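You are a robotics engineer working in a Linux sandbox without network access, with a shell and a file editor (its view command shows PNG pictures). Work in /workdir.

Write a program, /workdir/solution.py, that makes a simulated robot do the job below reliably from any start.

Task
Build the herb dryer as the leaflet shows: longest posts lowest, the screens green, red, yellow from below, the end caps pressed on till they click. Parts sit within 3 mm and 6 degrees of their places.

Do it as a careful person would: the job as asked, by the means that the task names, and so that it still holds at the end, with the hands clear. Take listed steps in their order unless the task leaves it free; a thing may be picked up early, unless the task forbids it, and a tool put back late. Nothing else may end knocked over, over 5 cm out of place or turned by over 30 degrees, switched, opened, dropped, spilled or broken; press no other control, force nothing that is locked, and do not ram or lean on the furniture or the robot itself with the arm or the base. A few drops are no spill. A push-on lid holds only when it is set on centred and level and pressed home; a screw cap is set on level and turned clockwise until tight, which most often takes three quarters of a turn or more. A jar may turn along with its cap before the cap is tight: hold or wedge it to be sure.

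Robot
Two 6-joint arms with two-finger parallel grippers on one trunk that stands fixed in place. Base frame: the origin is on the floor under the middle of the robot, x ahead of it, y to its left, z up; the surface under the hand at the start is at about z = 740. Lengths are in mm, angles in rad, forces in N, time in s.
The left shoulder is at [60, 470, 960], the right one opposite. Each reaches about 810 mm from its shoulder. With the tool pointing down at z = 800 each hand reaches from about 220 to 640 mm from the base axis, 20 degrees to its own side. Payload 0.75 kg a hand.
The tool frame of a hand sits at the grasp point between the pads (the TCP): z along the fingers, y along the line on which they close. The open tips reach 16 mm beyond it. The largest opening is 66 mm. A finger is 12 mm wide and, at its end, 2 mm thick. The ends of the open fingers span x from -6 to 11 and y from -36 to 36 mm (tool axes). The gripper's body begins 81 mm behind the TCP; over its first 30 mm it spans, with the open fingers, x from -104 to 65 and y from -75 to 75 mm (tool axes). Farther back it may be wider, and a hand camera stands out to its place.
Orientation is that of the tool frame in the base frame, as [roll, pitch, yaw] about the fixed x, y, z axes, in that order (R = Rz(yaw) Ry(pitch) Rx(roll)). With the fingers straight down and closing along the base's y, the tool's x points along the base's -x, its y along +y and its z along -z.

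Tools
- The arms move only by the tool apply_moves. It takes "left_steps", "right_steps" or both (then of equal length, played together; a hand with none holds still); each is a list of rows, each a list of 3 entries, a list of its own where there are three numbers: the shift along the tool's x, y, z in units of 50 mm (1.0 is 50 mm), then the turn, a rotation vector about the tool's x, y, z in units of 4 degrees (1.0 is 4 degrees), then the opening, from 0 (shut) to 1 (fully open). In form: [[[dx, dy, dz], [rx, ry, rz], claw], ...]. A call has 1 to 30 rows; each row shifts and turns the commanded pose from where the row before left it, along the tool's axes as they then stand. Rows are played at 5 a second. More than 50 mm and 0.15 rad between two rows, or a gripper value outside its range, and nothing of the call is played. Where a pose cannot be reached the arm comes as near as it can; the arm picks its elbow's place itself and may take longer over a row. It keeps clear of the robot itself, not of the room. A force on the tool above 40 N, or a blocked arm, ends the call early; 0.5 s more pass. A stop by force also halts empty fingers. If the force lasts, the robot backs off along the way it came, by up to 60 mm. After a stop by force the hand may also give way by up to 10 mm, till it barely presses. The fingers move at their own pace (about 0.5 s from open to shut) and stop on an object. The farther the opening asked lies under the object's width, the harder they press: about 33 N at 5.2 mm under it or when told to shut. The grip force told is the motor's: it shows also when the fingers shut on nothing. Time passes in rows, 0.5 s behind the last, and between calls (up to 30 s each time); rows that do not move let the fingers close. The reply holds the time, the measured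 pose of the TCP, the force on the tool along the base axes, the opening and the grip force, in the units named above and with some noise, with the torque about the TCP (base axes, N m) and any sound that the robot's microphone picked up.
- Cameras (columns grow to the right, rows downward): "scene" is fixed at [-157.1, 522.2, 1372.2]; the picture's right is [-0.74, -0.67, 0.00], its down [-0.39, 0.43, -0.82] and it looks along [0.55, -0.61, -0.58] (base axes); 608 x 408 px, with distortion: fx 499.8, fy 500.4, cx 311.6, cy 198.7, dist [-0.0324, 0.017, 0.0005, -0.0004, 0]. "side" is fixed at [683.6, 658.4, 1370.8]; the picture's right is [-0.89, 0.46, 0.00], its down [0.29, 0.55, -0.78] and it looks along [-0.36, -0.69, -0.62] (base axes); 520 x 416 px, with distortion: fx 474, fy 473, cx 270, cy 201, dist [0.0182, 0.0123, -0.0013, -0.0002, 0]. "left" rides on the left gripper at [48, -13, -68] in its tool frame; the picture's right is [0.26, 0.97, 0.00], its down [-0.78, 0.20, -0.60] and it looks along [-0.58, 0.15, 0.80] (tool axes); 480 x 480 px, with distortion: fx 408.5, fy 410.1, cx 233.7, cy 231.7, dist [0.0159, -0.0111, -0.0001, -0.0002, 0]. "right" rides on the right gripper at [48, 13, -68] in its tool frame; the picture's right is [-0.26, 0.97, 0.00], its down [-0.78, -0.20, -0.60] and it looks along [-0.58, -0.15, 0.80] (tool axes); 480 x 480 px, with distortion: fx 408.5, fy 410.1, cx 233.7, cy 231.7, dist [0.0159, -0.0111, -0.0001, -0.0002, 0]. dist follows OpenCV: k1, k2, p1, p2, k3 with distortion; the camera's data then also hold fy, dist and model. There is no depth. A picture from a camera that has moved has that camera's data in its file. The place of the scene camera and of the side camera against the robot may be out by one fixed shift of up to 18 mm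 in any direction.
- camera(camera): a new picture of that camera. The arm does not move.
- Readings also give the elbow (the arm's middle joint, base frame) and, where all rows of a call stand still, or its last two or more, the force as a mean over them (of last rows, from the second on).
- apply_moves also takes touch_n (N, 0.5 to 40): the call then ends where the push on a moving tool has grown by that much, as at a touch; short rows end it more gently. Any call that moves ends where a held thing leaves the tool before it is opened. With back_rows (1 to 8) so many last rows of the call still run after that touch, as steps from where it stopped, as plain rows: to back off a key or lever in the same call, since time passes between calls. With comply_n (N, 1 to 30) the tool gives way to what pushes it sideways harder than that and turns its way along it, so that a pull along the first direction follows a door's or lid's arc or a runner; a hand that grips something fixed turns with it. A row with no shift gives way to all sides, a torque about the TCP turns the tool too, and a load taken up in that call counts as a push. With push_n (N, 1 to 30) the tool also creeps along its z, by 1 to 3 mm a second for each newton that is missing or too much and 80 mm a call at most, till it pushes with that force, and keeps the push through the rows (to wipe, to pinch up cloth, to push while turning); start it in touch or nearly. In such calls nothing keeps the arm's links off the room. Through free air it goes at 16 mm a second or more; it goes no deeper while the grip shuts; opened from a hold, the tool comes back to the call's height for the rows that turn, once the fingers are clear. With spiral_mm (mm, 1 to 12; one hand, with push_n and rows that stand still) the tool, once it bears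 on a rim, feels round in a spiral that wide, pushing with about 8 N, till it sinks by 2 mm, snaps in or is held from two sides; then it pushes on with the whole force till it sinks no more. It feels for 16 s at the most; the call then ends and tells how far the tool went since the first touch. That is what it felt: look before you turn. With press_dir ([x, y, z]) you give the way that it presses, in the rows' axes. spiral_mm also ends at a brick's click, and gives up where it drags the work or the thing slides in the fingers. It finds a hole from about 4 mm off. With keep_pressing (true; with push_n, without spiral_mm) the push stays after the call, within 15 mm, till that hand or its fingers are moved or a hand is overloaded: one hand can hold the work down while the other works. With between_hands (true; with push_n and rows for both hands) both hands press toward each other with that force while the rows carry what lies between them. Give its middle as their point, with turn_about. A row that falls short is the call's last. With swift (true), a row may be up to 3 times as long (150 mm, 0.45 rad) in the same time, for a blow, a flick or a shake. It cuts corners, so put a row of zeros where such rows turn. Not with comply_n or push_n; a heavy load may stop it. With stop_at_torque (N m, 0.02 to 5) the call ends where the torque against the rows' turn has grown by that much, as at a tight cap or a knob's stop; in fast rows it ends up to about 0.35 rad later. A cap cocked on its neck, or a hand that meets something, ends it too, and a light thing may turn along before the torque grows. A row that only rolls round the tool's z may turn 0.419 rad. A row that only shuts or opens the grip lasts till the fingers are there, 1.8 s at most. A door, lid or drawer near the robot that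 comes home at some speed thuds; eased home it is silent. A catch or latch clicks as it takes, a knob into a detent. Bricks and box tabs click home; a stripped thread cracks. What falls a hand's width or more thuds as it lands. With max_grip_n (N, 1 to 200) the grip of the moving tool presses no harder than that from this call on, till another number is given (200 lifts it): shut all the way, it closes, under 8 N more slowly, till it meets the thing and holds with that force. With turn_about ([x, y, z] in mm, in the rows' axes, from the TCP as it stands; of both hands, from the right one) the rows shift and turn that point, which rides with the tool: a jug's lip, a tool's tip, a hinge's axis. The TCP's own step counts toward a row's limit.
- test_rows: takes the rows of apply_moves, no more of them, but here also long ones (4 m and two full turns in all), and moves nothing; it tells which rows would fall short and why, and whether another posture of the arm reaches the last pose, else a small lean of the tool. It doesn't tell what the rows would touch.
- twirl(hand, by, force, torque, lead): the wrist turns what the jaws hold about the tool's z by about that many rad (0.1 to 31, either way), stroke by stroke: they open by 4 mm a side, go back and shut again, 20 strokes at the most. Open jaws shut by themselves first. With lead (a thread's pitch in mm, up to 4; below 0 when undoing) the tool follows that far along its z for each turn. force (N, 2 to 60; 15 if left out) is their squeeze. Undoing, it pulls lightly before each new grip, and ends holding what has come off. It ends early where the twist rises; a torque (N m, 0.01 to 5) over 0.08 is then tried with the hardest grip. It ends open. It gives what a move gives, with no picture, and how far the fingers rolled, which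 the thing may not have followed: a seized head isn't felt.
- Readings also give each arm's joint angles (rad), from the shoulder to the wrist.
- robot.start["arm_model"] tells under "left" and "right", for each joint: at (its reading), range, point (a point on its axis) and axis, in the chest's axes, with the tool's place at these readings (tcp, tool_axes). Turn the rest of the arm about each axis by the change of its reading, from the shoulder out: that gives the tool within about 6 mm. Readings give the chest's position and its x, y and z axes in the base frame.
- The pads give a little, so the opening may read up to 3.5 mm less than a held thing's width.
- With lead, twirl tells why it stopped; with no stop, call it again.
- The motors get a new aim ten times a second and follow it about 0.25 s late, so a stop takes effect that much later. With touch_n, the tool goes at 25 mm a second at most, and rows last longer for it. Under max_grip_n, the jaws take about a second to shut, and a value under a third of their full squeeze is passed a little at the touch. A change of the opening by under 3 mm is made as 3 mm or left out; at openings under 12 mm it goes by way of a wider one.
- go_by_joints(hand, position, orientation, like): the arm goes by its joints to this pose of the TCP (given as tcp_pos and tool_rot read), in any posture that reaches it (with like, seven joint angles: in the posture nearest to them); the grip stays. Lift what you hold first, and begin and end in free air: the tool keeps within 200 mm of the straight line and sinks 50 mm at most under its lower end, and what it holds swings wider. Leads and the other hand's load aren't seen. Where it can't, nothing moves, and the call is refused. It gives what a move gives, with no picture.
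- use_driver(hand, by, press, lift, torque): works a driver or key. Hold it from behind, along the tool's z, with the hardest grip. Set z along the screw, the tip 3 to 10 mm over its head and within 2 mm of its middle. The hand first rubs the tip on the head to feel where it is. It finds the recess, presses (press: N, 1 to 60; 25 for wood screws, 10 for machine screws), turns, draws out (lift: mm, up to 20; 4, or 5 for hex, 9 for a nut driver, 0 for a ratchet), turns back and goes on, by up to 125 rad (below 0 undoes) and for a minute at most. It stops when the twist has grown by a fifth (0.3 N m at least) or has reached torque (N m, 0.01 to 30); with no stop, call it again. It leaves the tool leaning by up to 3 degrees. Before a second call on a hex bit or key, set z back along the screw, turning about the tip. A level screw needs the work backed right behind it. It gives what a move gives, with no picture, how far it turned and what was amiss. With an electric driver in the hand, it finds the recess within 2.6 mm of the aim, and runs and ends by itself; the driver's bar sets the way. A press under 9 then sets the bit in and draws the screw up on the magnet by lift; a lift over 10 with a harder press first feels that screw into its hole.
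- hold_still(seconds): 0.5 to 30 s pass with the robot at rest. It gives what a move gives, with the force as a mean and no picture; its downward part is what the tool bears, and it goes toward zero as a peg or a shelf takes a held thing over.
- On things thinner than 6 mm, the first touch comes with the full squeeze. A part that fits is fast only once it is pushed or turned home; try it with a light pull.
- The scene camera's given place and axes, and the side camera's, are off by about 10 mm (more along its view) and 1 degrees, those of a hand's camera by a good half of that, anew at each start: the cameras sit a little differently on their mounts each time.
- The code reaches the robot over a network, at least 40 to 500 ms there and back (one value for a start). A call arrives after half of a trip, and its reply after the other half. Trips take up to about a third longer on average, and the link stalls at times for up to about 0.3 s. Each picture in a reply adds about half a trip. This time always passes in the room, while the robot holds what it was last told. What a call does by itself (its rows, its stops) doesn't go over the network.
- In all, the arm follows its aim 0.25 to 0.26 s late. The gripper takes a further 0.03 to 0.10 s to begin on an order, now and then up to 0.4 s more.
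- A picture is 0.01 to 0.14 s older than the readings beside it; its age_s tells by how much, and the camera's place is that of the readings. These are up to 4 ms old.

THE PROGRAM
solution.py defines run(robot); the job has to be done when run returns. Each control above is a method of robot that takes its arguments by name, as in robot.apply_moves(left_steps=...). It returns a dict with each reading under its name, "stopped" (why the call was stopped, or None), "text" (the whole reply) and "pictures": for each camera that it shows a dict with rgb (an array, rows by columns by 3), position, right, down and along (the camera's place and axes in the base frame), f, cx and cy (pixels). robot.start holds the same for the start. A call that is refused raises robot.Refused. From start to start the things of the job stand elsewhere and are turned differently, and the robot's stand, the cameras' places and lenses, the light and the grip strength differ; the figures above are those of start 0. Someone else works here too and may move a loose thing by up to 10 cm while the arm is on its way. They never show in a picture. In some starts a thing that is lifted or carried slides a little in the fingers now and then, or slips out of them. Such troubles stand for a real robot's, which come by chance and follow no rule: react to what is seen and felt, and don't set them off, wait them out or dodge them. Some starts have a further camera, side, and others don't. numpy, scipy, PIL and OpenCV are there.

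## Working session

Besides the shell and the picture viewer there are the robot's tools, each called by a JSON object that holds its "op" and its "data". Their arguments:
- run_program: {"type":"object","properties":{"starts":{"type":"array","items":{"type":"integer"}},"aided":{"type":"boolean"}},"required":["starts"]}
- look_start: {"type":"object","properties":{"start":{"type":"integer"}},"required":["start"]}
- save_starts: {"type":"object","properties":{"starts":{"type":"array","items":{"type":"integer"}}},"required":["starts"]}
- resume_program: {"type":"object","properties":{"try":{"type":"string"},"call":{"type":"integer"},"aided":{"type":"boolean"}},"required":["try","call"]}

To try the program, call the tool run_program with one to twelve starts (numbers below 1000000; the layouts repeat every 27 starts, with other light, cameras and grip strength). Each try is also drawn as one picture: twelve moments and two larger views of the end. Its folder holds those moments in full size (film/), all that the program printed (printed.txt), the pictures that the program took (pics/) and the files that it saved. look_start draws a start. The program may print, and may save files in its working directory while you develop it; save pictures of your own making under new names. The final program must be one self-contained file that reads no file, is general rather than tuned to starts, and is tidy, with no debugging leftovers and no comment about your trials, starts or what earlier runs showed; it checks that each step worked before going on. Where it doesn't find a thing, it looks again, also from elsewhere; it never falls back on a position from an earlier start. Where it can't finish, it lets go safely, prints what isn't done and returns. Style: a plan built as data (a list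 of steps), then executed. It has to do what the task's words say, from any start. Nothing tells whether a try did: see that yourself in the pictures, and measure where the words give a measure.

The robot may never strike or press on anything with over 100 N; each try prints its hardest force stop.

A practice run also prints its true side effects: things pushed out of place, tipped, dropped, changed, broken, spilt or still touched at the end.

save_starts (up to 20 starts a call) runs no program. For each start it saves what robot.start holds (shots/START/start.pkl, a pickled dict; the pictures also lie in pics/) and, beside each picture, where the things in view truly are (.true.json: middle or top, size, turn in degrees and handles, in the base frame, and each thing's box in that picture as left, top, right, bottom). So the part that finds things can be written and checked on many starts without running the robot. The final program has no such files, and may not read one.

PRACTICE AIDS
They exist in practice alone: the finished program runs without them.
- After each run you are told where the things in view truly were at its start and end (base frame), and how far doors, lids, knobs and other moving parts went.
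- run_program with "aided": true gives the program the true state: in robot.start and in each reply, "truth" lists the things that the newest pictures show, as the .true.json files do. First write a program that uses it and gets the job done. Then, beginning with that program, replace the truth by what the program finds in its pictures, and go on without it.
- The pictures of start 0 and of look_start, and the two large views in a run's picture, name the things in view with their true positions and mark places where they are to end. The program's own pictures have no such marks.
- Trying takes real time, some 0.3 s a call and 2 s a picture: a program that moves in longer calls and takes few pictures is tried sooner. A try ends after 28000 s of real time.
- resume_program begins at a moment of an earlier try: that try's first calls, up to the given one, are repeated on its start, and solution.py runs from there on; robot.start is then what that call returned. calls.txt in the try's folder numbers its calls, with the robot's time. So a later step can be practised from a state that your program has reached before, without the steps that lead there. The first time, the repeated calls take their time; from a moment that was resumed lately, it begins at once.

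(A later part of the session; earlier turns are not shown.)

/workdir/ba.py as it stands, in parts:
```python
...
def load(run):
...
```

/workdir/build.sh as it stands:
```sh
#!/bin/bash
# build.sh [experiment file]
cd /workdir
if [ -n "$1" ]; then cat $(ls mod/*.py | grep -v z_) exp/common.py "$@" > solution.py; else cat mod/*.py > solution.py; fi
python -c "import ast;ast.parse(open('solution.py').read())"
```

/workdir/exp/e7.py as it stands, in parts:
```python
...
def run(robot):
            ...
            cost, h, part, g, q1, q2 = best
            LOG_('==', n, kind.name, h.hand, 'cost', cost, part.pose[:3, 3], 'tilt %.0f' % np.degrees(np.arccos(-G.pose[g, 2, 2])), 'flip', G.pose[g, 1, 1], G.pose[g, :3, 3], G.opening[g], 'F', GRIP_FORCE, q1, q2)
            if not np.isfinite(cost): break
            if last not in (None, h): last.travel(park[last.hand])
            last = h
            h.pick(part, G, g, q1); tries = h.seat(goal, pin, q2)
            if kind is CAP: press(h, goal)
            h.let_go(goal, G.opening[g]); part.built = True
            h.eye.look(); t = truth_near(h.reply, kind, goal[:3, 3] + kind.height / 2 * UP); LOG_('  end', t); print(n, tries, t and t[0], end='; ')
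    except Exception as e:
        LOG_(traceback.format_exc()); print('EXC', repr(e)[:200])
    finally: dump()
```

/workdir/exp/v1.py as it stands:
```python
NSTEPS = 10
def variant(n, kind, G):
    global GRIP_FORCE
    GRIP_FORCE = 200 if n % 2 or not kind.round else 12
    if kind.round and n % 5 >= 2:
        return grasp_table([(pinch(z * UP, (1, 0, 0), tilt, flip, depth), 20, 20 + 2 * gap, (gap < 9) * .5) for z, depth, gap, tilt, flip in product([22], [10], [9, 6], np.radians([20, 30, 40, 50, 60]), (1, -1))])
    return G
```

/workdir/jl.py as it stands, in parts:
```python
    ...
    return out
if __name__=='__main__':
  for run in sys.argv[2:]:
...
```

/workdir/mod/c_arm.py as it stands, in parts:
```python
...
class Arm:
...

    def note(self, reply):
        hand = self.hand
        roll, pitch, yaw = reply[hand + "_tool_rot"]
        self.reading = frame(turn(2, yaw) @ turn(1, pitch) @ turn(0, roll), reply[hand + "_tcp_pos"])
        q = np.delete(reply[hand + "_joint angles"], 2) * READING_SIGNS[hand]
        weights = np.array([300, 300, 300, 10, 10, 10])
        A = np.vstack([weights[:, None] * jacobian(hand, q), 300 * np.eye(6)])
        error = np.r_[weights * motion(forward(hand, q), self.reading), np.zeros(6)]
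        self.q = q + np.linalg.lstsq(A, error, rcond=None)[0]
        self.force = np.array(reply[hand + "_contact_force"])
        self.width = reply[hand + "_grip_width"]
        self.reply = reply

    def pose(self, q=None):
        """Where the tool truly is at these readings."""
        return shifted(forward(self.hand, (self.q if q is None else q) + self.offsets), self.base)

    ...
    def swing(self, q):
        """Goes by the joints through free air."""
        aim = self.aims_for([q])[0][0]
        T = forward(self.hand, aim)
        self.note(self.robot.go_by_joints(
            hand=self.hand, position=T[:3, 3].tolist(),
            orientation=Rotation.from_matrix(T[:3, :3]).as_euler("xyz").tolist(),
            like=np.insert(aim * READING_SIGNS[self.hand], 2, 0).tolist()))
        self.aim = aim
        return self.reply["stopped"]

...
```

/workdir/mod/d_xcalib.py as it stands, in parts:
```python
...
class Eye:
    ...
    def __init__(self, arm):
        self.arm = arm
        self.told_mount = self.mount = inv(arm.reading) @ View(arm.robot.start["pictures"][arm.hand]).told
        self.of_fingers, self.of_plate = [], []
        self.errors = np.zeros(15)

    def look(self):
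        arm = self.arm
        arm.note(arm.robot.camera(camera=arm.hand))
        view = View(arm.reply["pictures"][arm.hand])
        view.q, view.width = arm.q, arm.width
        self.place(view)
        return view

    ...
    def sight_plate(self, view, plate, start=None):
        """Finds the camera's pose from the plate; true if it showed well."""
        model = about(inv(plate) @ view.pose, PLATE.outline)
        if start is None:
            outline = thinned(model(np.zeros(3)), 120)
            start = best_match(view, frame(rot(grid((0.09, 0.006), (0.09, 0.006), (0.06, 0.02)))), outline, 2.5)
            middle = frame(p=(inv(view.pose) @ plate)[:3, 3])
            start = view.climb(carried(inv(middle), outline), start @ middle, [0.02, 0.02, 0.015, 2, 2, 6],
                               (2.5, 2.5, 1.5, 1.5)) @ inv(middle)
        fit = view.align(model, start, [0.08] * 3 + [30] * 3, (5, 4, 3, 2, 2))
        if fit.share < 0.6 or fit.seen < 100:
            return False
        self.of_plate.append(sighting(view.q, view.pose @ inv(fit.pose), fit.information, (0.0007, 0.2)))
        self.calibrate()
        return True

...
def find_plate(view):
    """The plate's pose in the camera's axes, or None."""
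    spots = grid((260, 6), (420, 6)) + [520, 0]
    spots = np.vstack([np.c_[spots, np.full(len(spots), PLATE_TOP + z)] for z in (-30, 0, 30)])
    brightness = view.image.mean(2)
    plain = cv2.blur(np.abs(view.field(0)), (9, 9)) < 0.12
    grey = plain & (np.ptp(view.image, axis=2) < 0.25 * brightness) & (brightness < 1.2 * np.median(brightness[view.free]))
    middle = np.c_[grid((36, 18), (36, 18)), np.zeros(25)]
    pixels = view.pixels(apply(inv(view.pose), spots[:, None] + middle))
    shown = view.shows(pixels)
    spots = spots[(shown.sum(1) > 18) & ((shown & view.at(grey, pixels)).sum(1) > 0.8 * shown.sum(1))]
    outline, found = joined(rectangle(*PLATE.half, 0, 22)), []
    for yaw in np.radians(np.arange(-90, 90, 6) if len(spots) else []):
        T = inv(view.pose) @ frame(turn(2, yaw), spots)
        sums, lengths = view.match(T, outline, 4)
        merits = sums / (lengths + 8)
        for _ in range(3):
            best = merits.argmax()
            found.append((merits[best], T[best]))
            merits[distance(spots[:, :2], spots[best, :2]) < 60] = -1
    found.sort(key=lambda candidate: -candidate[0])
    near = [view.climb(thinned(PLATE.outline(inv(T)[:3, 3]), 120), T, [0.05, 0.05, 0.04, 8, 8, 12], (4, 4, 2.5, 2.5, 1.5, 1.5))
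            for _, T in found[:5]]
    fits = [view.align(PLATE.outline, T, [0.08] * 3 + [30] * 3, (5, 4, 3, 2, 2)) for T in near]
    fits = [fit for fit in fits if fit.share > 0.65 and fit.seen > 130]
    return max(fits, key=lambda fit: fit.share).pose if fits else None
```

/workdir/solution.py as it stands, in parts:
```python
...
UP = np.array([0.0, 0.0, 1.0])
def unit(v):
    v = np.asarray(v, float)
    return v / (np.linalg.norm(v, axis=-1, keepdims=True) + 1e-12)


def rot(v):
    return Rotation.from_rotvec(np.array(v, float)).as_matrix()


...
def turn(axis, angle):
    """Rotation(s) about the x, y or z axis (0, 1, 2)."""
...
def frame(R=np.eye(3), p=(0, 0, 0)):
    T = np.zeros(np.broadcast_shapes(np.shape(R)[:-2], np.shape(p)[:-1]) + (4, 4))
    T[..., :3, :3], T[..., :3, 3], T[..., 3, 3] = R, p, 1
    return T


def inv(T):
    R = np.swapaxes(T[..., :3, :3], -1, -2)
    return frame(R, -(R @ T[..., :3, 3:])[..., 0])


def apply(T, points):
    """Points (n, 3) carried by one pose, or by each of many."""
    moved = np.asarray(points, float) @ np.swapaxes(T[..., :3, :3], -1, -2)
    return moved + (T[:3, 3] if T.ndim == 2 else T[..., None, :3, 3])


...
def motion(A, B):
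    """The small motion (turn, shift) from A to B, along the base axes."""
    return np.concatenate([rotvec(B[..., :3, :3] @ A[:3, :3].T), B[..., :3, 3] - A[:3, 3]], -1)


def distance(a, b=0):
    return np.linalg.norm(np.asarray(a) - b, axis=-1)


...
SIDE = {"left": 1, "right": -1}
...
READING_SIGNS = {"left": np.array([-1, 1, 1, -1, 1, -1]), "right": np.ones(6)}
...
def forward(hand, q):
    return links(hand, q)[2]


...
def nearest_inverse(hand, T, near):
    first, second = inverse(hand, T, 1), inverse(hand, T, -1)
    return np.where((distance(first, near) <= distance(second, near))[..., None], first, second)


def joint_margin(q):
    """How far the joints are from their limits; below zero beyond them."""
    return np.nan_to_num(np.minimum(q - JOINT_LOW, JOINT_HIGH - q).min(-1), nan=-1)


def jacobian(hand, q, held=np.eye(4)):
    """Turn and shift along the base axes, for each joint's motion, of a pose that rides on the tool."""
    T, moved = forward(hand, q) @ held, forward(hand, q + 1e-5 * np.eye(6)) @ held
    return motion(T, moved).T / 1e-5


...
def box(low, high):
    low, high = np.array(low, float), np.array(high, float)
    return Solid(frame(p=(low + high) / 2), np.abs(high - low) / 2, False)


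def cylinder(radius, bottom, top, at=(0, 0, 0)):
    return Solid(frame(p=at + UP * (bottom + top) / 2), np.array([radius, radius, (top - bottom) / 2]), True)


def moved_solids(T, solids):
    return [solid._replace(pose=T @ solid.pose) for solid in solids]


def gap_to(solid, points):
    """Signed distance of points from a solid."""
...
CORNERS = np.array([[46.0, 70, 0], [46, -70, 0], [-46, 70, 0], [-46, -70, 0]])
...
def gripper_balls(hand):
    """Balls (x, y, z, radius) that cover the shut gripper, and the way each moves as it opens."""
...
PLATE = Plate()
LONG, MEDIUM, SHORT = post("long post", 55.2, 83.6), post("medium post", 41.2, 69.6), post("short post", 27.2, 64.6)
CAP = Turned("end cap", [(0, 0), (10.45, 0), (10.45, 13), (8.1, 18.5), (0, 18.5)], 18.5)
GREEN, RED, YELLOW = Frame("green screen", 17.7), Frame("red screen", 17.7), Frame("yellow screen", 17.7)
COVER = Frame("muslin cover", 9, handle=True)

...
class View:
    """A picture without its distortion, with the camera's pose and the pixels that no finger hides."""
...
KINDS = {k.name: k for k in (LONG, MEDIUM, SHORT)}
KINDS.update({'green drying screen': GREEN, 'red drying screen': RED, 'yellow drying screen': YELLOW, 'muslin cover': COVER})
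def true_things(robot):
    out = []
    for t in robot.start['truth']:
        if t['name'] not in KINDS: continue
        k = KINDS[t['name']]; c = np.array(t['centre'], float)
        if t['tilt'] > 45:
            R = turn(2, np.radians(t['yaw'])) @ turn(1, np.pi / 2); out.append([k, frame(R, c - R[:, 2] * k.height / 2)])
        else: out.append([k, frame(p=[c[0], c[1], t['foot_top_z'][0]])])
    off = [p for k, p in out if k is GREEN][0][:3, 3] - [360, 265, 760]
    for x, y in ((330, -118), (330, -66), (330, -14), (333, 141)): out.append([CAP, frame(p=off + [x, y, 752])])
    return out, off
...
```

```bash
cd /workdir; sed -i 's/        arm.note(arm.robot.camera(camera=arm.hand))\n//' mod/d_xcalib.py; python - <<'E'
s=open('/workdir/mod/d_xcalib.py').read()
s=s.replace('''        arm.note(arm.robot.camera(camera=arm.hand))
        view = View(arm.reply["pictures"][arm.hand])
''','''        view = View(arm.robot.camera(camera=arm.hand)["pictures"][arm.hand])
        arm.reading = view.told @ inv(self.told_mount)
        arm.q = nearest_inverse(arm.hand, arm.reading, arm.q)
''')
s=s.replace('''        arm.reading = view.told @ inv(self.told_mount)
        arm.q = nearest_inverse(arm.hand, arm.reading, arm.q)
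''','''        arm.read(view.told @ inv(self.told_mount), arm.q)
''')
s=s.replace("fit.share < 0.6 or fit.seen < 100","fit.share < 0.65 or fit.seen < 100").replace("fit.share > 0.65 and fit.seen > 130","fit.share > 0.74 and fit.seen > 130")
open('/workdir/mod/d_xcalib.py','w').write(s)
s=open('/workdir/mod/c_arm.py').read()
a=s.index("    def note(self"); b=s.index("    def pose(self")
s=s[:a]+'''    def note(self, reply):
        hand = self.hand
        self.read(frame(Rotation.from_euler("xyz", reply[hand + "_tool_rot"]).as_matrix(), reply[hand + "_tcp_pos"]),
                  np.delete(reply[hand + "_joint angles"], 2) * READING_SIGNS[hand])
        self.force = np.array(reply[hand + "_contact_force"])
        self.width = reply[hand + "_grip_width"]
        self.reply = reply

    def read(self, reading, q):
        """Takes the joint angles near q that give the tool's pose as it is read."""
        weights = np.array([300, 300, 300, 10, 10, 10])
        A = np.vstack([weights[:, None] * jacobian(self.hand, q), 100 * np.eye(6)])
        error = np.r_[weights * motion(forward(self.hand, q), reading), np.zeros(6)]
        self.reading, self.q = reading, q + np.linalg.lstsq(A, error, rcond=None)[0]

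'''+s[b:]
open('/workdir/mod/c_arm.py','w').write(s)
E
sed -i 's/h.eye.look(); t = truth_near(h.reply,/h.eye.look(); t = truth_near(LOG[-1][2],/' exp/e7.py
cat > mock.py <<'E'
"""Offline stand-in for the robot (smoke tests): python mock.py START [solution.py]"""
import sys, os, json, pickle, time, glob
exec(''.join(open(f'/workdir/mod/{f}.py').read() for f in ('a_geom', 'a_shapes', 'b_kit')))
NAMES = {'long post': (LONG, (150, 85, 45)), 'medium post': (MEDIUM, (200, 170, 125)), 'short post': (SHORT, (60, 38, 28)), 'green drying screen': (GREEN, (60, 150, 75)),
         'red drying screen': (RED, (170, 40, 45)), 'yellow drying screen': (YELLOW, (215, 170, 40)), 'muslin cover': (COVER, (215, 213, 205)), 'end cap': (CAP, (45, 100, 190))}
def layout(st):
    out = []
    for t in json.load(open(f'/workdir/shots/{st % 27}/pics/000_scene.true.json'))['things']:
        if t['name'] == 'end cap': continue
        k = NAMES[t['name']][0]; c = np.array(t['centre'], float)
        if t['tilt'] > 45:
            R = turn(2, np.radians(t['yaw'])) @ turn(1, np.pi / 2); c[2] = 750; out.append([t['name'], frame(R, c - R[:, 2] * k.height / 2)])
        else: out.append([t['name'], frame(p=[c[0], c[1], t['foot_top_z'][0]])])
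    off = [p for k, p in out if k.startswith('green')][0][:3, 3] - [360, 265, 760]
    return out + [['end cap', frame(p=off + [x, y, 752])] for x, y in ((330, -118), (330, -66), (330, -14), (333, 141))], off
def render(T, pic, solids):
    n = 480; f, cx, cy = pic['f'], pic['cx'], pic['cy']; fy = pic['fy']
    u, v = np.meshgrid(np.arange(n, dtype=np.float32), np.arange(n, dtype=np.float32)); D = np.dstack([(u - cx) / f, (v - cy) / fy, np.ones_like(u)])
    Z = np.full((n, n), 1e9, np.float32); im = np.full((n, n, 3), 40, np.float32); sg = np.array(list(product((1, -1), repeat=3)))
    for s, col in solids:
        M = inv(s.pose) @ T; c = apply(inv(M), sg * s.half)
        if (c[:, 2] < 5).all(): continue
        if (c[:, 2] > 5).all():
            p = c[:, :2] / c[:, 2:] * [f, fy] + [cx, cy]; lo = np.clip(p.min(0), 0, n).astype(int); hi = np.clip(p.max(0) + 2, 0, n).astype(int)
        else: lo, hi = (0, 0), (n, n)
        w = np.s_[lo[1]:hi[1], lo[0]:hi[0]]
        if D[w].size == 0: continue
        r = D[w] @ M[:3, :3].T.astype(np.float32) + 1e-9; o = M[:3, 3].astype(np.float32); h = s.half.astype(np.float32)
        a, b = (-h - o) / r, (h - o) / r; en, le = np.minimum(a, b), np.maximum(a, b)
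        if s.round:
            sq = (r[..., :2] ** 2).sum(-1); m = -(r[..., :2] @ o[:2]) / sq; sp = np.sqrt(np.maximum(m ** 2 - (o[:2] @ o[:2] - h[0] ** 2) / sq, 0))
            en[..., :2], le[..., :2] = (m - sp)[..., None], (m + sp)[..., None]
        t = en.max(-1); hit = (t < le.min(-1)) & (t > 0) & (t < Z[w])
        if not hit.any(): continue
        ax = en[hit].argmax(-1); N = -np.eye(3)[ax] * np.sign(r[hit])
        if s.round: P = o + r[hit] * t[hit][:, None]; N = np.where((ax < 2)[:, None], P * [1, 1, 0] / h[0], N)
        Z[w][hit] = t[hit]; im[w][hit] = np.outer(0.62 + 0.33 * (N @ s.pose[:3, :3].T) @ unit([-.35, .25, 1]), col)
    return np.clip(cv2.GaussianBlur(im, (0, 0), 0.6) + np.random.normal(0, 1.5, im.shape), 0, 255).astype(np.uint8)
class Robot:
    class Refused(Exception): pass
    LAG = np.array([[-2, 7, -3, -3, -1, -3], [3, 52, 13, 3, 6, 3]]) / 1000
    def __init__(s, st):
        s.rng = np.random.default_rng(st); s0 = pickle.load(open(f'/workdir/shots/{st % 27}/start.pkl', 'rb')); s.things, s.off = layout(st); s.t = 0; s.calls = 0; s.pics = 0
        s.q = {h: np.delete(s0[h + '_joint angles'], 2) * READING_SIGNS[h] for h in SIDE}; s.aim = dict(s.q); s.T = {h: forward(h, s.q[h]) for h in SIDE}
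        s.err = {h: s.rng.normal(size=6) * [.005, .004, .004, .03, .03, .03] for h in SIDE}; s.width = {h: 66. for h in SIDE}; s.held = {h: None for h in SIDE}
        s.pic = {h: {k: v for k, v in s0['pictures'][h].items() if k not in ('dist', 'rgb')} for h in SIDE}
        s.mount = {h: inv(frame(Rotation.from_euler('xyz', s0[h + '_tool_rot']).as_matrix(), s0[h + '_tcp_pos'])) @ frame(Rotation.from_matrix(np.c_[p['right'], p['down'], p['along']]).as_matrix(), p['position']) for h, p in s.pic.items()}
        o = s.off; s.plate = frame(p=o + [460, -40, 771])
        s.fixed = [(box((200, -900, 700), (1000, 900, 740)), (190, 140, 90)), (box(o + [290, -450, 740], o + [607, 370, 752]), (115, 135, 150)), (box(o + [700, -200, 740], o + [900, 200, 950]), (200, 200, 195))]
        s.fixed += [(x, (190, 150, 50) if x.round else (85, 85, 90)) for x in moved_solids(s.plate, PLATE.solids)]
        s.start = s.reply(); s.start['pictures'] = {h: s.camera(h)['pictures'][h] for h in SIDE}; s.hits = {}
    def true(s, h): return forward(h, s.q[h] + s.err[h])
    def truth(s):
        out = []
        for n, T in s.things:
            k = NAMES[n][0]; tilt = np.degrees(np.arccos(np.clip(T[2, 2], -1, 1)))
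            out.append(dict(name=n, centre=apply(T, k.height / 2 * UP).tolist(), tilt=round(tilt), yaw=np.degrees(np.arctan2(T[1, 2], T[0, 2])), foot_top_z=[T[2, 3], T[2, 3] + k.height]))
        return out
    def reply(s, text=''):
        r = dict(time=s.t, stopped=None, text=text, pictures={}, truth=s.truth()); s.calls += 1
        for h in SIDE:
            T = forward(h, s.q[h]); r.update({h + '_tcp_pos': T[:3, 3].round(1).tolist(), h + '_tool_rot': Rotation.from_matrix(T[:3, :3]).as_euler('xyz').round(3).tolist(), h + '_contact_force': [0, 0, 0],
                h + '_grip_width': s.width[h], h + '_grip_force': 0, h + '_joint angles': np.insert(s.q[h] * READING_SIGNS[h], 2, 0).round(3).tolist()})
        return r
    def camera(s, camera):
        h = camera; s.pics += 1; solids = s.fixed + [(x, NAMES[n][1]) for n, T in s.things for x in moved_solids(T, NAMES[n][0].solids)]
        solids += [(cylinder(4.5, k.seat - 1, k.seat + .05, c)._replace(pose=T @ cylinder(4.5, k.seat - 1, k.seat + .05, c).pose), (20, 20, 20)) for n, T in s.things for k in [NAMES[n][0]] if not k.round for c in CORNERS]
        C = forward(h, s.q[h]) @ s.mount[h]; p = dict(s.pic[h], position=C[:3, 3], right=C[:3, 0], down=C[:3, 1], along=C[:3, 2])
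        p['rgb'] = render(s.true(h) @ s.mount[h], p, solids); return dict(stopped=None, text='taken', pictures={h: p}, truth=s.truth())
    def step(s, h, aim):
        s.aim[h] = aim; a = aim + s.rng.normal(size=6) * .0007; s.q[h] = np.clip(s.q[h], a + s.LAG[0], a + s.LAG[1]); T = s.true(h)
        if s.held[h]: s.held[h][0][1] = T @ s.held[h][1]
        B, op = gripper_balls(h); P = apply(T, B[:, :3] + np.outer(op, [0, s.width[h], 0])); mine = s.held[h] and s.held[h][0]
        for n, sol in [('fixed', [x for x, c in s.fixed])] + [(t[0], moved_solids(t[1], NAMES[t[0]][0].solids)) for t in s.things if t is not mine and distance(t[1][:3, 3], T[:3, 3]) < 300]:
            g = min((gap_to(x, P) - B[:, 3]).min() for x in sol)
            if g < -1.2: s.hits[s.calls, n] = round(g, 1)
    def apply_moves(s, left_steps=None, right_steps=None, **k):
        text = 'sound: click' if k.get('push_n') else ''
        for h, rows in (('left', left_steps), ('right', right_steps)):
            if not rows: continue
            json.dumps(rows); assert 1 <= len(rows) <= 30
            for d, r, c in rows:
                d, r = np.array(d) * 50, np.radians(r) * 4
                if distance(d) > 50 or distance(r) > .15 or not 0 <= c <= 1: raise s.Refused('row')
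                s.T[h] = s.T[h] @ frame(rot(r), d); a = nearest_inverse(h, s.T[h], s.aim[h]); assert joint_margin(a) > -1e-6, ('short', a); s.step(h, a); s.t += .2; s.fingers(h, c * 66)
        s.t += .7; return s.reply(text)
    def fingers(s, h, w):
        T = s.true(h)
        if s.held[h] and w > s.width[h] + 1:
            t = s.held[h][0]; s.held[h] = None; R = t[1][:3, :3]; k = NAMES[t[0]][0]
            if R[2, 2] > .98: t[1] = frame(turn(2, np.arctan2(R[1, 0], R[0, 0])), t[1][:3, 3])
        if not s.held[h] and w < s.width[h]:
            for t in s.things:
                ys = np.arange(-s.width[h] / 2, s.width[h] / 2, .25); ins = np.zeros(len(ys), bool)
                for x, z in product((0, 4, 8), (16, 12, 8)): ins |= np.min([gap_to(v, apply(inv(t[1]) @ T, np.c_[0 * ys + x, ys, 0 * ys + z])) for v in NAMES[t[0]][0].solids], 0) < 0
                if ins.any() and np.ptp(ys[ins]) > w:
                    H = inv(T) @ t[1]; H[1, 3] -= (ys[ins].max() + ys[ins].min()) / 2; P = frame(p=[4, 0, 12]); s.held[h] = t, P @ frame(turn(1, s.rng.normal() * .03)) @ inv(P) @ H; s.width[h] = np.ptp(ys[ins]) - 1.4
        if not s.held[h]: s.width[h] = w
    def go_by_joints(s, hand, position, orientation, like=None):
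        json.dumps([position, orientation, like]); T = frame(Rotation.from_euler('xyz', orientation).as_matrix(), position); a = nearest_inverse(hand, T, np.delete(like, 2) * READING_SIGNS[hand])
        if joint_margin(a) < 0: raise s.Refused('reach')
        for x in np.linspace(s.aim[hand], a, 12): s.step(hand, x)
        s.T[hand] = T; s.t += 2; return s.reply()
    def hold_still(s, seconds): s.t += seconds; return s.reply()
if __name__ == '__main__':
    st = int(sys.argv[1]); src = open(sys.argv[2] if len(sys.argv) > 2 else '/workdir/solution.py').read(); os.makedirs(f'/tmp/mock{st}', exist_ok=True); os.chdir(f'/tmp/mock{st}')
    g = {}; exec(compile(src, '/workdir/solution.py', 'exec'), g); r = Robot(st); t0 = time.time(); g['run'](r)
    print(f'\nmock {st}: {r.calls} calls {r.pics} pics {r.t:.0f}s sim {time.time() - t0:.0f}s cpu hits', list(r.hits.items())[:6])
E
./build.sh exp/e7.py exp/v1.py; OMP_NUM_THREADS=1 timeout 550 python mock.py 0; head -70 /tmp/mock0/log.txt | cut -c1-220
```

```text
0 0 [-0.1 -0.2 -1.1]; 1 0 [-0.2  0.1 -1.2]; 2 0 [ 0.6 -0.5 -0.9]; 3 0 [ 0.   0.4 -1. ]; 4 0 [ 1.2 -1.6 -0.9]; EXC Trouble('it does not go onto its pins')

mock 0: 154 calls 51 pics 212s sim 34s cpu hits []
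  18    0.0 cal left 8 0 [ 0.  -0.   0.2  0.2 -0.9  0.6] [0.3 0.2 0.1] [ 49.  -11.9 -66.8] 0.15
  35    0.0 cal right 8 0 [ 0.4  0.2 -0.2 -2.2 -1.1  0.1] [-0.1  0.2  0.1] [ 48.1  13.3 -67.6] 0.21
  36   40.0 == 0 long post left cost 4.84 [540.  88. 752.] tilt 20 flip 1.00 [ 1.2  0.  51. ] 38.00 F 12 [-0.7  0.9  1.1 -0.   0.8  0. ] [-0.8  0.9  1.   0.   0.9 -0.1]
  40    0.0 pick 0.98 [ 0.  -0.1  0.2]
  43   48.3 at [-0.2 -0.1 -0.5]
  46   52.2 width 18.35
  47    0.0 load 0.97 116.17 [ 0. -1. -0.] [ 0.  -0.1  0.8]
  50    0.0 load 0.98 116.14 [-0. -0.  0.] [-0.  0.  0.]
  50    0.0 goal 0.97 56.92 [ 0.2 -0.2 -0.1]
  51   56.6 hover [-0.  -0.1  0.   0.3 -0.1 15.4]
  52   57.5   down [ 0.   0.2  0.4 -0.1 -0.2  7.4] [0 0 0]
  53   58.4   down [-0.1 -0.   0.1  0.1 -0.3  3.2] [0 0 0]
  54   59.3   seat [-0.1 -0.   0.   0.1 -0.4 -0.7] [0 0 0]
  55    0.0 load 0.98 115.90 [-0.1 -0.4  0. ] [-0.1  0.   0. ]
  55    0.0   seen [-0.3 -0.4 -0.   0.4 -0.6 -0.7]
  58    0.0   end (array([-0.1, -0.2, -1.1]), 0, [np.float64(769.8555619303932), np.float64(853.4555619303932)])
  58    0.0 == 1 long post left cost 4.63 [380. 140. 752.] tilt 10 flip 1.00 [ 2.4  0.  50.7] 38.00 F 200 [-0.8  0.5  1.8 -0.   0.7  0.1] [-0.9  0.8  1.2  0.   1.  -0. ]
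  63    0.0 pick 1.00 [ 0. -0. -0.]
  65   71.0 at [-0.2  0.5 -1.2]
  68   74.9 width 18.35
  69    0.0 load 0.99 102.30 [ 0.1 -0.2 -0. ] [-0.1 -0.   0.1]
  74    0.0 load 1.00 102.24 [-0.  -0.1  0. ] [-0.  0. -0.]
  74    0.0 goal 0.99 141.81 [-0.  -0.1  0.3]
  75   82.1 hover [ 0.   0.  -0.  -0.1 -0.1 15.4]
  76   83.0   down [ 0.2  0.1 -0.6 -0.   0.1  8.1] [0 0 0]
  77   83.9   down [ 0.1  0.1 -0.  -0.9  0.2  2.8] [0 0 0]
  78   84.8   seat [ 0.1  0.1  0.  -0.6  0.2 -1.5] [0 0 0]
  79    0.0 load 1.00 101.90 [-0.1 -0.4  0. ] [-0.1  0.  -0. ]
  79    0.0   seen [-0.2 -0.3 -0.  -0.2 -0.1 -1.4]
  82    0.0   end (array([-0.2,  0.1, -1.2]), 0, [np.float64(769.8476611551255), np.float64(853.4476611551255)])
  82    0.0 == 2 long post right cost 5.59 [ 460. -220.  752.] tilt 20 flip 1.00 [ 1.2  0.  28.8] 38 F 12 [ 0.5  0.5  1.9  0.3  0.5 -0.6] [ 0.7  0.7  1.4  0.   0.7 -0. ]
  88    0.0 pick 0.99 [-0.1 -0.1  0. ]
  90   98.5 at [-0.8 -0.5 -1.9]
  93  102.4 width 18.35
  94    0.0 load 1.00 111.65 [-0.  -0.7 -0. ] [ 0.3 -0.1  0.4]
  99    0.0 load 1.00 112.82 [ 0. -0. -0.] [-0. -0.  0.]
  99    0.0 goal 0.97 41.81 [ 0.2  0.  -0.2]
 101  110.7 hover [-0.1 -0.1  0.5 -0.   0.  14.5]
 102  111.6   down [-0.3  0.1  0.6 -0.6  0.1  7.4] [0 0 0]
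 103  112.5   down [-0.1  0.   0.1 -0.2  0.2  2.9] [0 0 0]
 104  113.4   seat [ 0.  -0.1  0.1  0.   0.1 -0.7] [0 0 0]
 105    0.0 load 1.00 112.04 [ 0.1 -0.4 -0. ] [-0.4 -0.1  0.2]
 105    0.0   seen [ 0.2 -0.4  0.1  0.5  0.3 -0.7]
 108    0.0   end (array([ 0.6, -0.5, -0.9]), 0, [np.float64(770.143154409315), np.float64(853.743154409315)])
 108    0.0 == 3 long post right cost 5.49 [ 460. -168.  752.] tilt 20 flip 1.00 [ 1.2  0.  28.8] 38 F 200 [ 0.6  0.6  1.7  0.1  0.5 -0.1] [ 0.8  0.6  1.7 -0.   0.5  0.2]
 113    0.0 pick 1.00 [-0.1 -0.  -0.1]
 115  125.5 at [ 0.5  0.1 -1.2]
 118  129.4 width 18.35
 119    0.0 load 1.00 111.41 [ 0.1  2.7 -0. ] [-0.  -0.   0.3]
 122    0.0 load 1.00 111.41 [ 0.  -0.1 -0. ] [-0.  0. -0.]
 122    0.0 goal 0.98 96.69 [ 0.1  0.  -0.2]
 123  133.8 hover [-0.   0.   0.   0.1  0.  15. ]
 124  134.7   down [-0.4  0.2  0.4 -0.8 -0.6  7. ] [0 0 0]
 125  135.6   down [-0.1  0.1  0.  -0.7 -0.7  2.1] [0 0 0]
 126  136.5   seat [ 0.  -0.   0.1 -0.1  0.5 -0.9] [0 0 0]
 127    0.0 load 0.98 109.57 [ 0.1 -0.5 -0. ] [-0.6 -0.1  0.3]
 127    0.0   seen [ 0.3 -0.4  0.1  0.6  0.9 -1. ]
 130    0.0   end (array([ 0. ,  0.4, -1. ]), 0, [np.float64(769.9981270915401), np.float64(853.5981270915402)])
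 130    0.0 == 4 green screen left cost 8.46 [360. 265. 760.] tilt 25 flip -0.00 [-51.    0.2  22.8] 30 F 200 [-0.5  0.3  2.4 -1.   0.5  2. ] [-0.9  0.8  1.  -0.3  1.   0.8]
 136    0.0 pick 0.67 [-1.   0.6  0.1]
 138  150.2 at [-1.1  0.3 -1.4]
 141  154.1 width 10.35
 142    0.0 load 0.63 52.79 [-0.3  1.6 -0.4] [ 0.5 -1.3 -0.2]
 146    0.0 load 0.64 52.98 [ 0.2 -0.1  0. ] [ 0.3 -0.1 -0.3]
 146    0.0 goal 1.00 40.48 [0.  0.5 0.3]
 148  160.9 hover [-0.1  0.1 -0.2 -0.5 -0.2 31.8]
 149  161.8   down [ 0.2  0.3 -0.  -0.3 -0.1 25.3] [0 0 0]
 150  162.7   down [ 0.1 -0.  -0.   0.1  0.2 20.4] [0 0 0]
 151  164.4   seat [-0.  -0.1 -0.  -0.  -0.4 -0.7] [0 0 0]
 152    0.0 load 0.36 53.97 [-0.8 -3.  -0.8] [-1.9  0.7 -2.5]
```

{"op": "run_program", "data": {"starts": [0,7,1], "aided": true}}

```text
start 0: the program ran to its end; ended at 229 s after 186 calls; force stops 0; side effects: dr slab is still touched; dr post03 is still touched; picture: runs/010_start0/film.png
truly, at the start (base frame, mm): long post middle [540.0, 88.0, 794.0], turned -90.0 degrees; long post middle [460.0, -220.0, 794.0], turned -90.0 degrees; long post middle [380.0, 140.0, 794.0], turned -90.0 degrees; long post middle [460.0, -168.0, 794.0], turned -90.0 degrees; green drying screen middle [360.0, 265.0, 769.0], turned -90.0 degrees; medium post middle [623.0, -251.0, 775.0], turned 136.0 degrees; medium post middle [273.0, 245.0, 787.0], turned 19.0 degrees; medium post middle [300.0, -233.0, 787.0], turned 107.0 degrees; medium post middle [375.0, 75.0, 787.0], turned 112.0 degrees; red drying screen middle [510.0, -345.0, 769.0], turned -90.0 degrees; short post middle [408.0, -191.0, 784.0], turned -51.0 degrees; short post middle [276.0, 169.0, 784.0], turned -69.0 degrees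; short post middle [292.0, -116.0, 784.0], turned 159.0 degrees; short post middle [425.0, 114.0, 784.0], turned 81.0 degrees; yellow drying screen middle [510.0, 265.0, 769.0], turned -90.0 degrees; muslin cover middle [360.0, -345.0, 773.0], turned -90.0 degrees
truly, at the end (base frame, mm): long post middle [509.0, 33.0, 814.0], turned -97.0 degrees; long post middle [520.0, -107.0, 814.0], turned -97.0 degrees; long post middle [418.0, 26.0, 814.0], turned -83.0 degrees; long post middle [404.0, -93.0, 782.0], turned -118.0 degrees; green drying screen middle [360.0, 265.0, 769.0], turned -90.0 degrees; medium post middle [623.0, -251.0, 775.0], turned 136.0 degrees; medium post middle [273.0, 245.0, 787.0], turned 19.0 degrees; medium post middle [300.0, -233.0, 787.0], turned 107.0 degrees; medium post middle [375.0, 75.0, 787.0], turned 112.0 degrees; red drying screen middle [510.0, -345.0, 769.0], turned -90.0 degrees; short post middle [408.0, -191.0, 784.0], turned -51.0 degrees; short post middle [276.0, 169.0, 784.0], turned -69.0 degrees; short post middle [292.0, -116.0, 784.0], turned 159.0 degrees; short post middle [425.0, 114.0, 784.0], turned 81.0 degrees; yellow drying screen middle [510.0, 265.0, 769.0], turned -90.0 degrees; muslin cover middle [360.0, -345.0, 773.0], turned -90.0 degrees
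0 0 [0.  0.  1.2]; 1 0 [0.  0.  1.2]; 2 0 [0.  0.  1.2]; 3 4 [-10.   17.  -30.8]; EXC Trouble('no free way')

start 7: the program ran to its end; ended at 381 s after 246 calls; force stops 0; side effects: dr screen0 is still touched; picture: runs/010_start7/film.png
truly, at the start (base frame, mm): long post middle [540.0, 38.0, 794.0], turned -90.0 degrees; long post middle [460.0, -270.0, 794.0], turned -90.0 degrees; long post middle [380.0, 90.0, 794.0], turned -90.0 degrees; long post middle [460.0, -218.0, 794.0], turned -90.0 degrees; green drying screen middle [360.0, 215.0, 769.0], turned -90.0 degrees; medium post middle [625.0, -337.0, 775.0], turned 126.0 degrees; medium post middle [266.0, 119.0, 787.0], turned -100.0 degrees; medium post middle [617.0, -278.0, 775.0], turned -50.0 degrees; medium post middle [596.0, 124.0, 787.0], turned 115.0 degrees; red drying screen middle [510.0, -395.0, 769.0], turned -90.0 degrees; short post middle [637.0, -235.0, 772.0], turned -146.0 degrees; short post middle [319.0, 80.0, 784.0], turned 59.0 degrees; short post middle [308.0, -214.0, 784.0], turned 162.0 degrees; short post middle [305.0, 40.0, 784.0], turned -165.0 degrees; yellow drying screen middle [510.0, 215.0, 769.0], turned -90.0 degrees; muslin cover middle [360.0, -395.0, 773.0], turned -90.0 degrees
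truly, at the end (base frame, mm): long post middle [414.0, -160.0, 814.0], turned -115.0 degrees; long post middle [506.0, -20.0, 814.0], turned -73.0 degrees; long post middle [507.0, -158.0, 814.0], turned -130.0 degrees; long post middle [414.0, -20.0, 814.0], turned -70.0 degrees; green drying screen middle [464.0, -93.0, 867.0], turned -89.0 degrees; medium post middle [625.0, -337.0, 775.0], turned 126.0 degrees; medium post middle [266.0, 119.0, 787.0], turned -99.0 degrees; medium post middle [617.0, -278.0, 775.0], turned -50.0 degrees; medium post middle [596.0, 124.0, 787.0], turned 115.0 degrees; red drying screen middle [510.0, -395.0, 769.0], turned -90.0 degrees; short post middle [637.0, -235.0, 772.0], turned -146.0 degrees; short post middle [319.0, 80.0, 784.0], turned 59.0 degrees; short post middle [308.0, -214.0, 784.0], turned 162.0 degrees; short post middle [305.0, 40.0, 784.0], turned -165.0 degrees; yellow drying screen middle [510.0, 215.0, 769.0], turned -90.0 degrees; muslin cover middle [360.0, -395.0, 773.0], turned -90.0 degrees
0 1 [0.  0.  1.2]; 1 0 [0.  0.  1.2]; 2 0 [0.  0.  1.2]; 3 0 [0.  0.  1.2]; EXC Trouble('it does not go onto its pins')

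start 1: the program ran to its end; ended at 457 s after 314 calls; force stops 0; side effects: none; picture: runs/010_start1/film.png
truly, at the start (base frame, mm): long post middle [590.0, 88.0, 794.0], turned -90.0 degrees; long post middle [510.0, -220.0, 794.0], turned -90.0 degrees; long post middle [430.0, 140.0, 794.0], turned -90.0 degrees; long post middle [510.0, -168.0, 794.0], turned -90.0 degrees; green drying screen middle [410.0, 265.0, 769.0], turned -90.0 degrees; medium post middle [396.0, -186.0, 787.0], turned 167.0 degrees; medium post middle [643.0, 98.0, 787.0], turned -158.0 degrees; medium post middle [339.0, -162.0, 787.0], turned 137.0 degrees; medium post middle [651.0, 154.0, 787.0], turned -164.0 degrees; red drying screen middle [560.0, -345.0, 769.0], turned -90.0 degrees; short post middle [630.0, -223.0, 784.0], turned -65.0 degrees; short post middle [486.0, 97.0, 784.0], turned -176.0 degrees; short post middle [572.0, -230.0, 784.0], turned -125.0 degrees; short post middle [304.0, 80.0, 772.0], turned 155.0 degrees; yellow drying screen middle [560.0, 265.0, 769.0], turned -90.0 degrees; muslin cover middle [410.0, -345.0, 773.0], turned -90.0 degrees
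truly, at the end (base frame, mm): long post middle [556.0, 30.0, 814.0], turned -91.0 degrees; long post middle [556.0, -110.0, 814.0], turned -90.0 degrees; long post middle [464.0, 30.0, 814.0], turned -89.0 degrees; long post middle [464.0, -110.0, 814.0], turned -76.0 degrees; green drying screen middle [510.0, -40.0, 837.0], turned -90.0 degrees; medium post middle [556.0, -110.0, 881.0], turned 169.0 degrees; medium post middle [464.0, -110.0, 881.0], turned 173.0 degrees; medium post middle [464.0, 30.0, 881.0], turned 137.0 degrees; medium post middle [556.0, 30.0, 881.0], turned -173.0 degrees; red drying screen middle [510.0, -40.0, 897.0], turned -90.0 degrees; short post middle [630.0, -223.0, 784.0], turned -65.0 degrees; short post middle [486.0, 97.0, 784.0], turned -176.0 degrees; short post middle [572.0, -230.0, 784.0], turned -125.0 degrees; short post middle [304.0, 80.0, 772.0], turned 155.0 degrees; yellow drying screen middle [560.0, 265.0, 769.0], turned -90.0 degrees; muslin cover middle [410.0, -345.0, 773.0], turned -90.0 degrees
0 0 [0.  0.  1.2]; 1 0 [0.  0.  1.2]; 2 0 [0.  0.  1.2]; 3 2 [0.  0.  1.2]; 4 0 [0.  0.  1.9]; 5 0 [0.  0.  2.3]; 6 0 [-1.   0.   2.3]; 7 0 [0.  0.  2.3]; 8 0 [0.  0.  2.3]; 9 0 [0. 0. 3.];
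```

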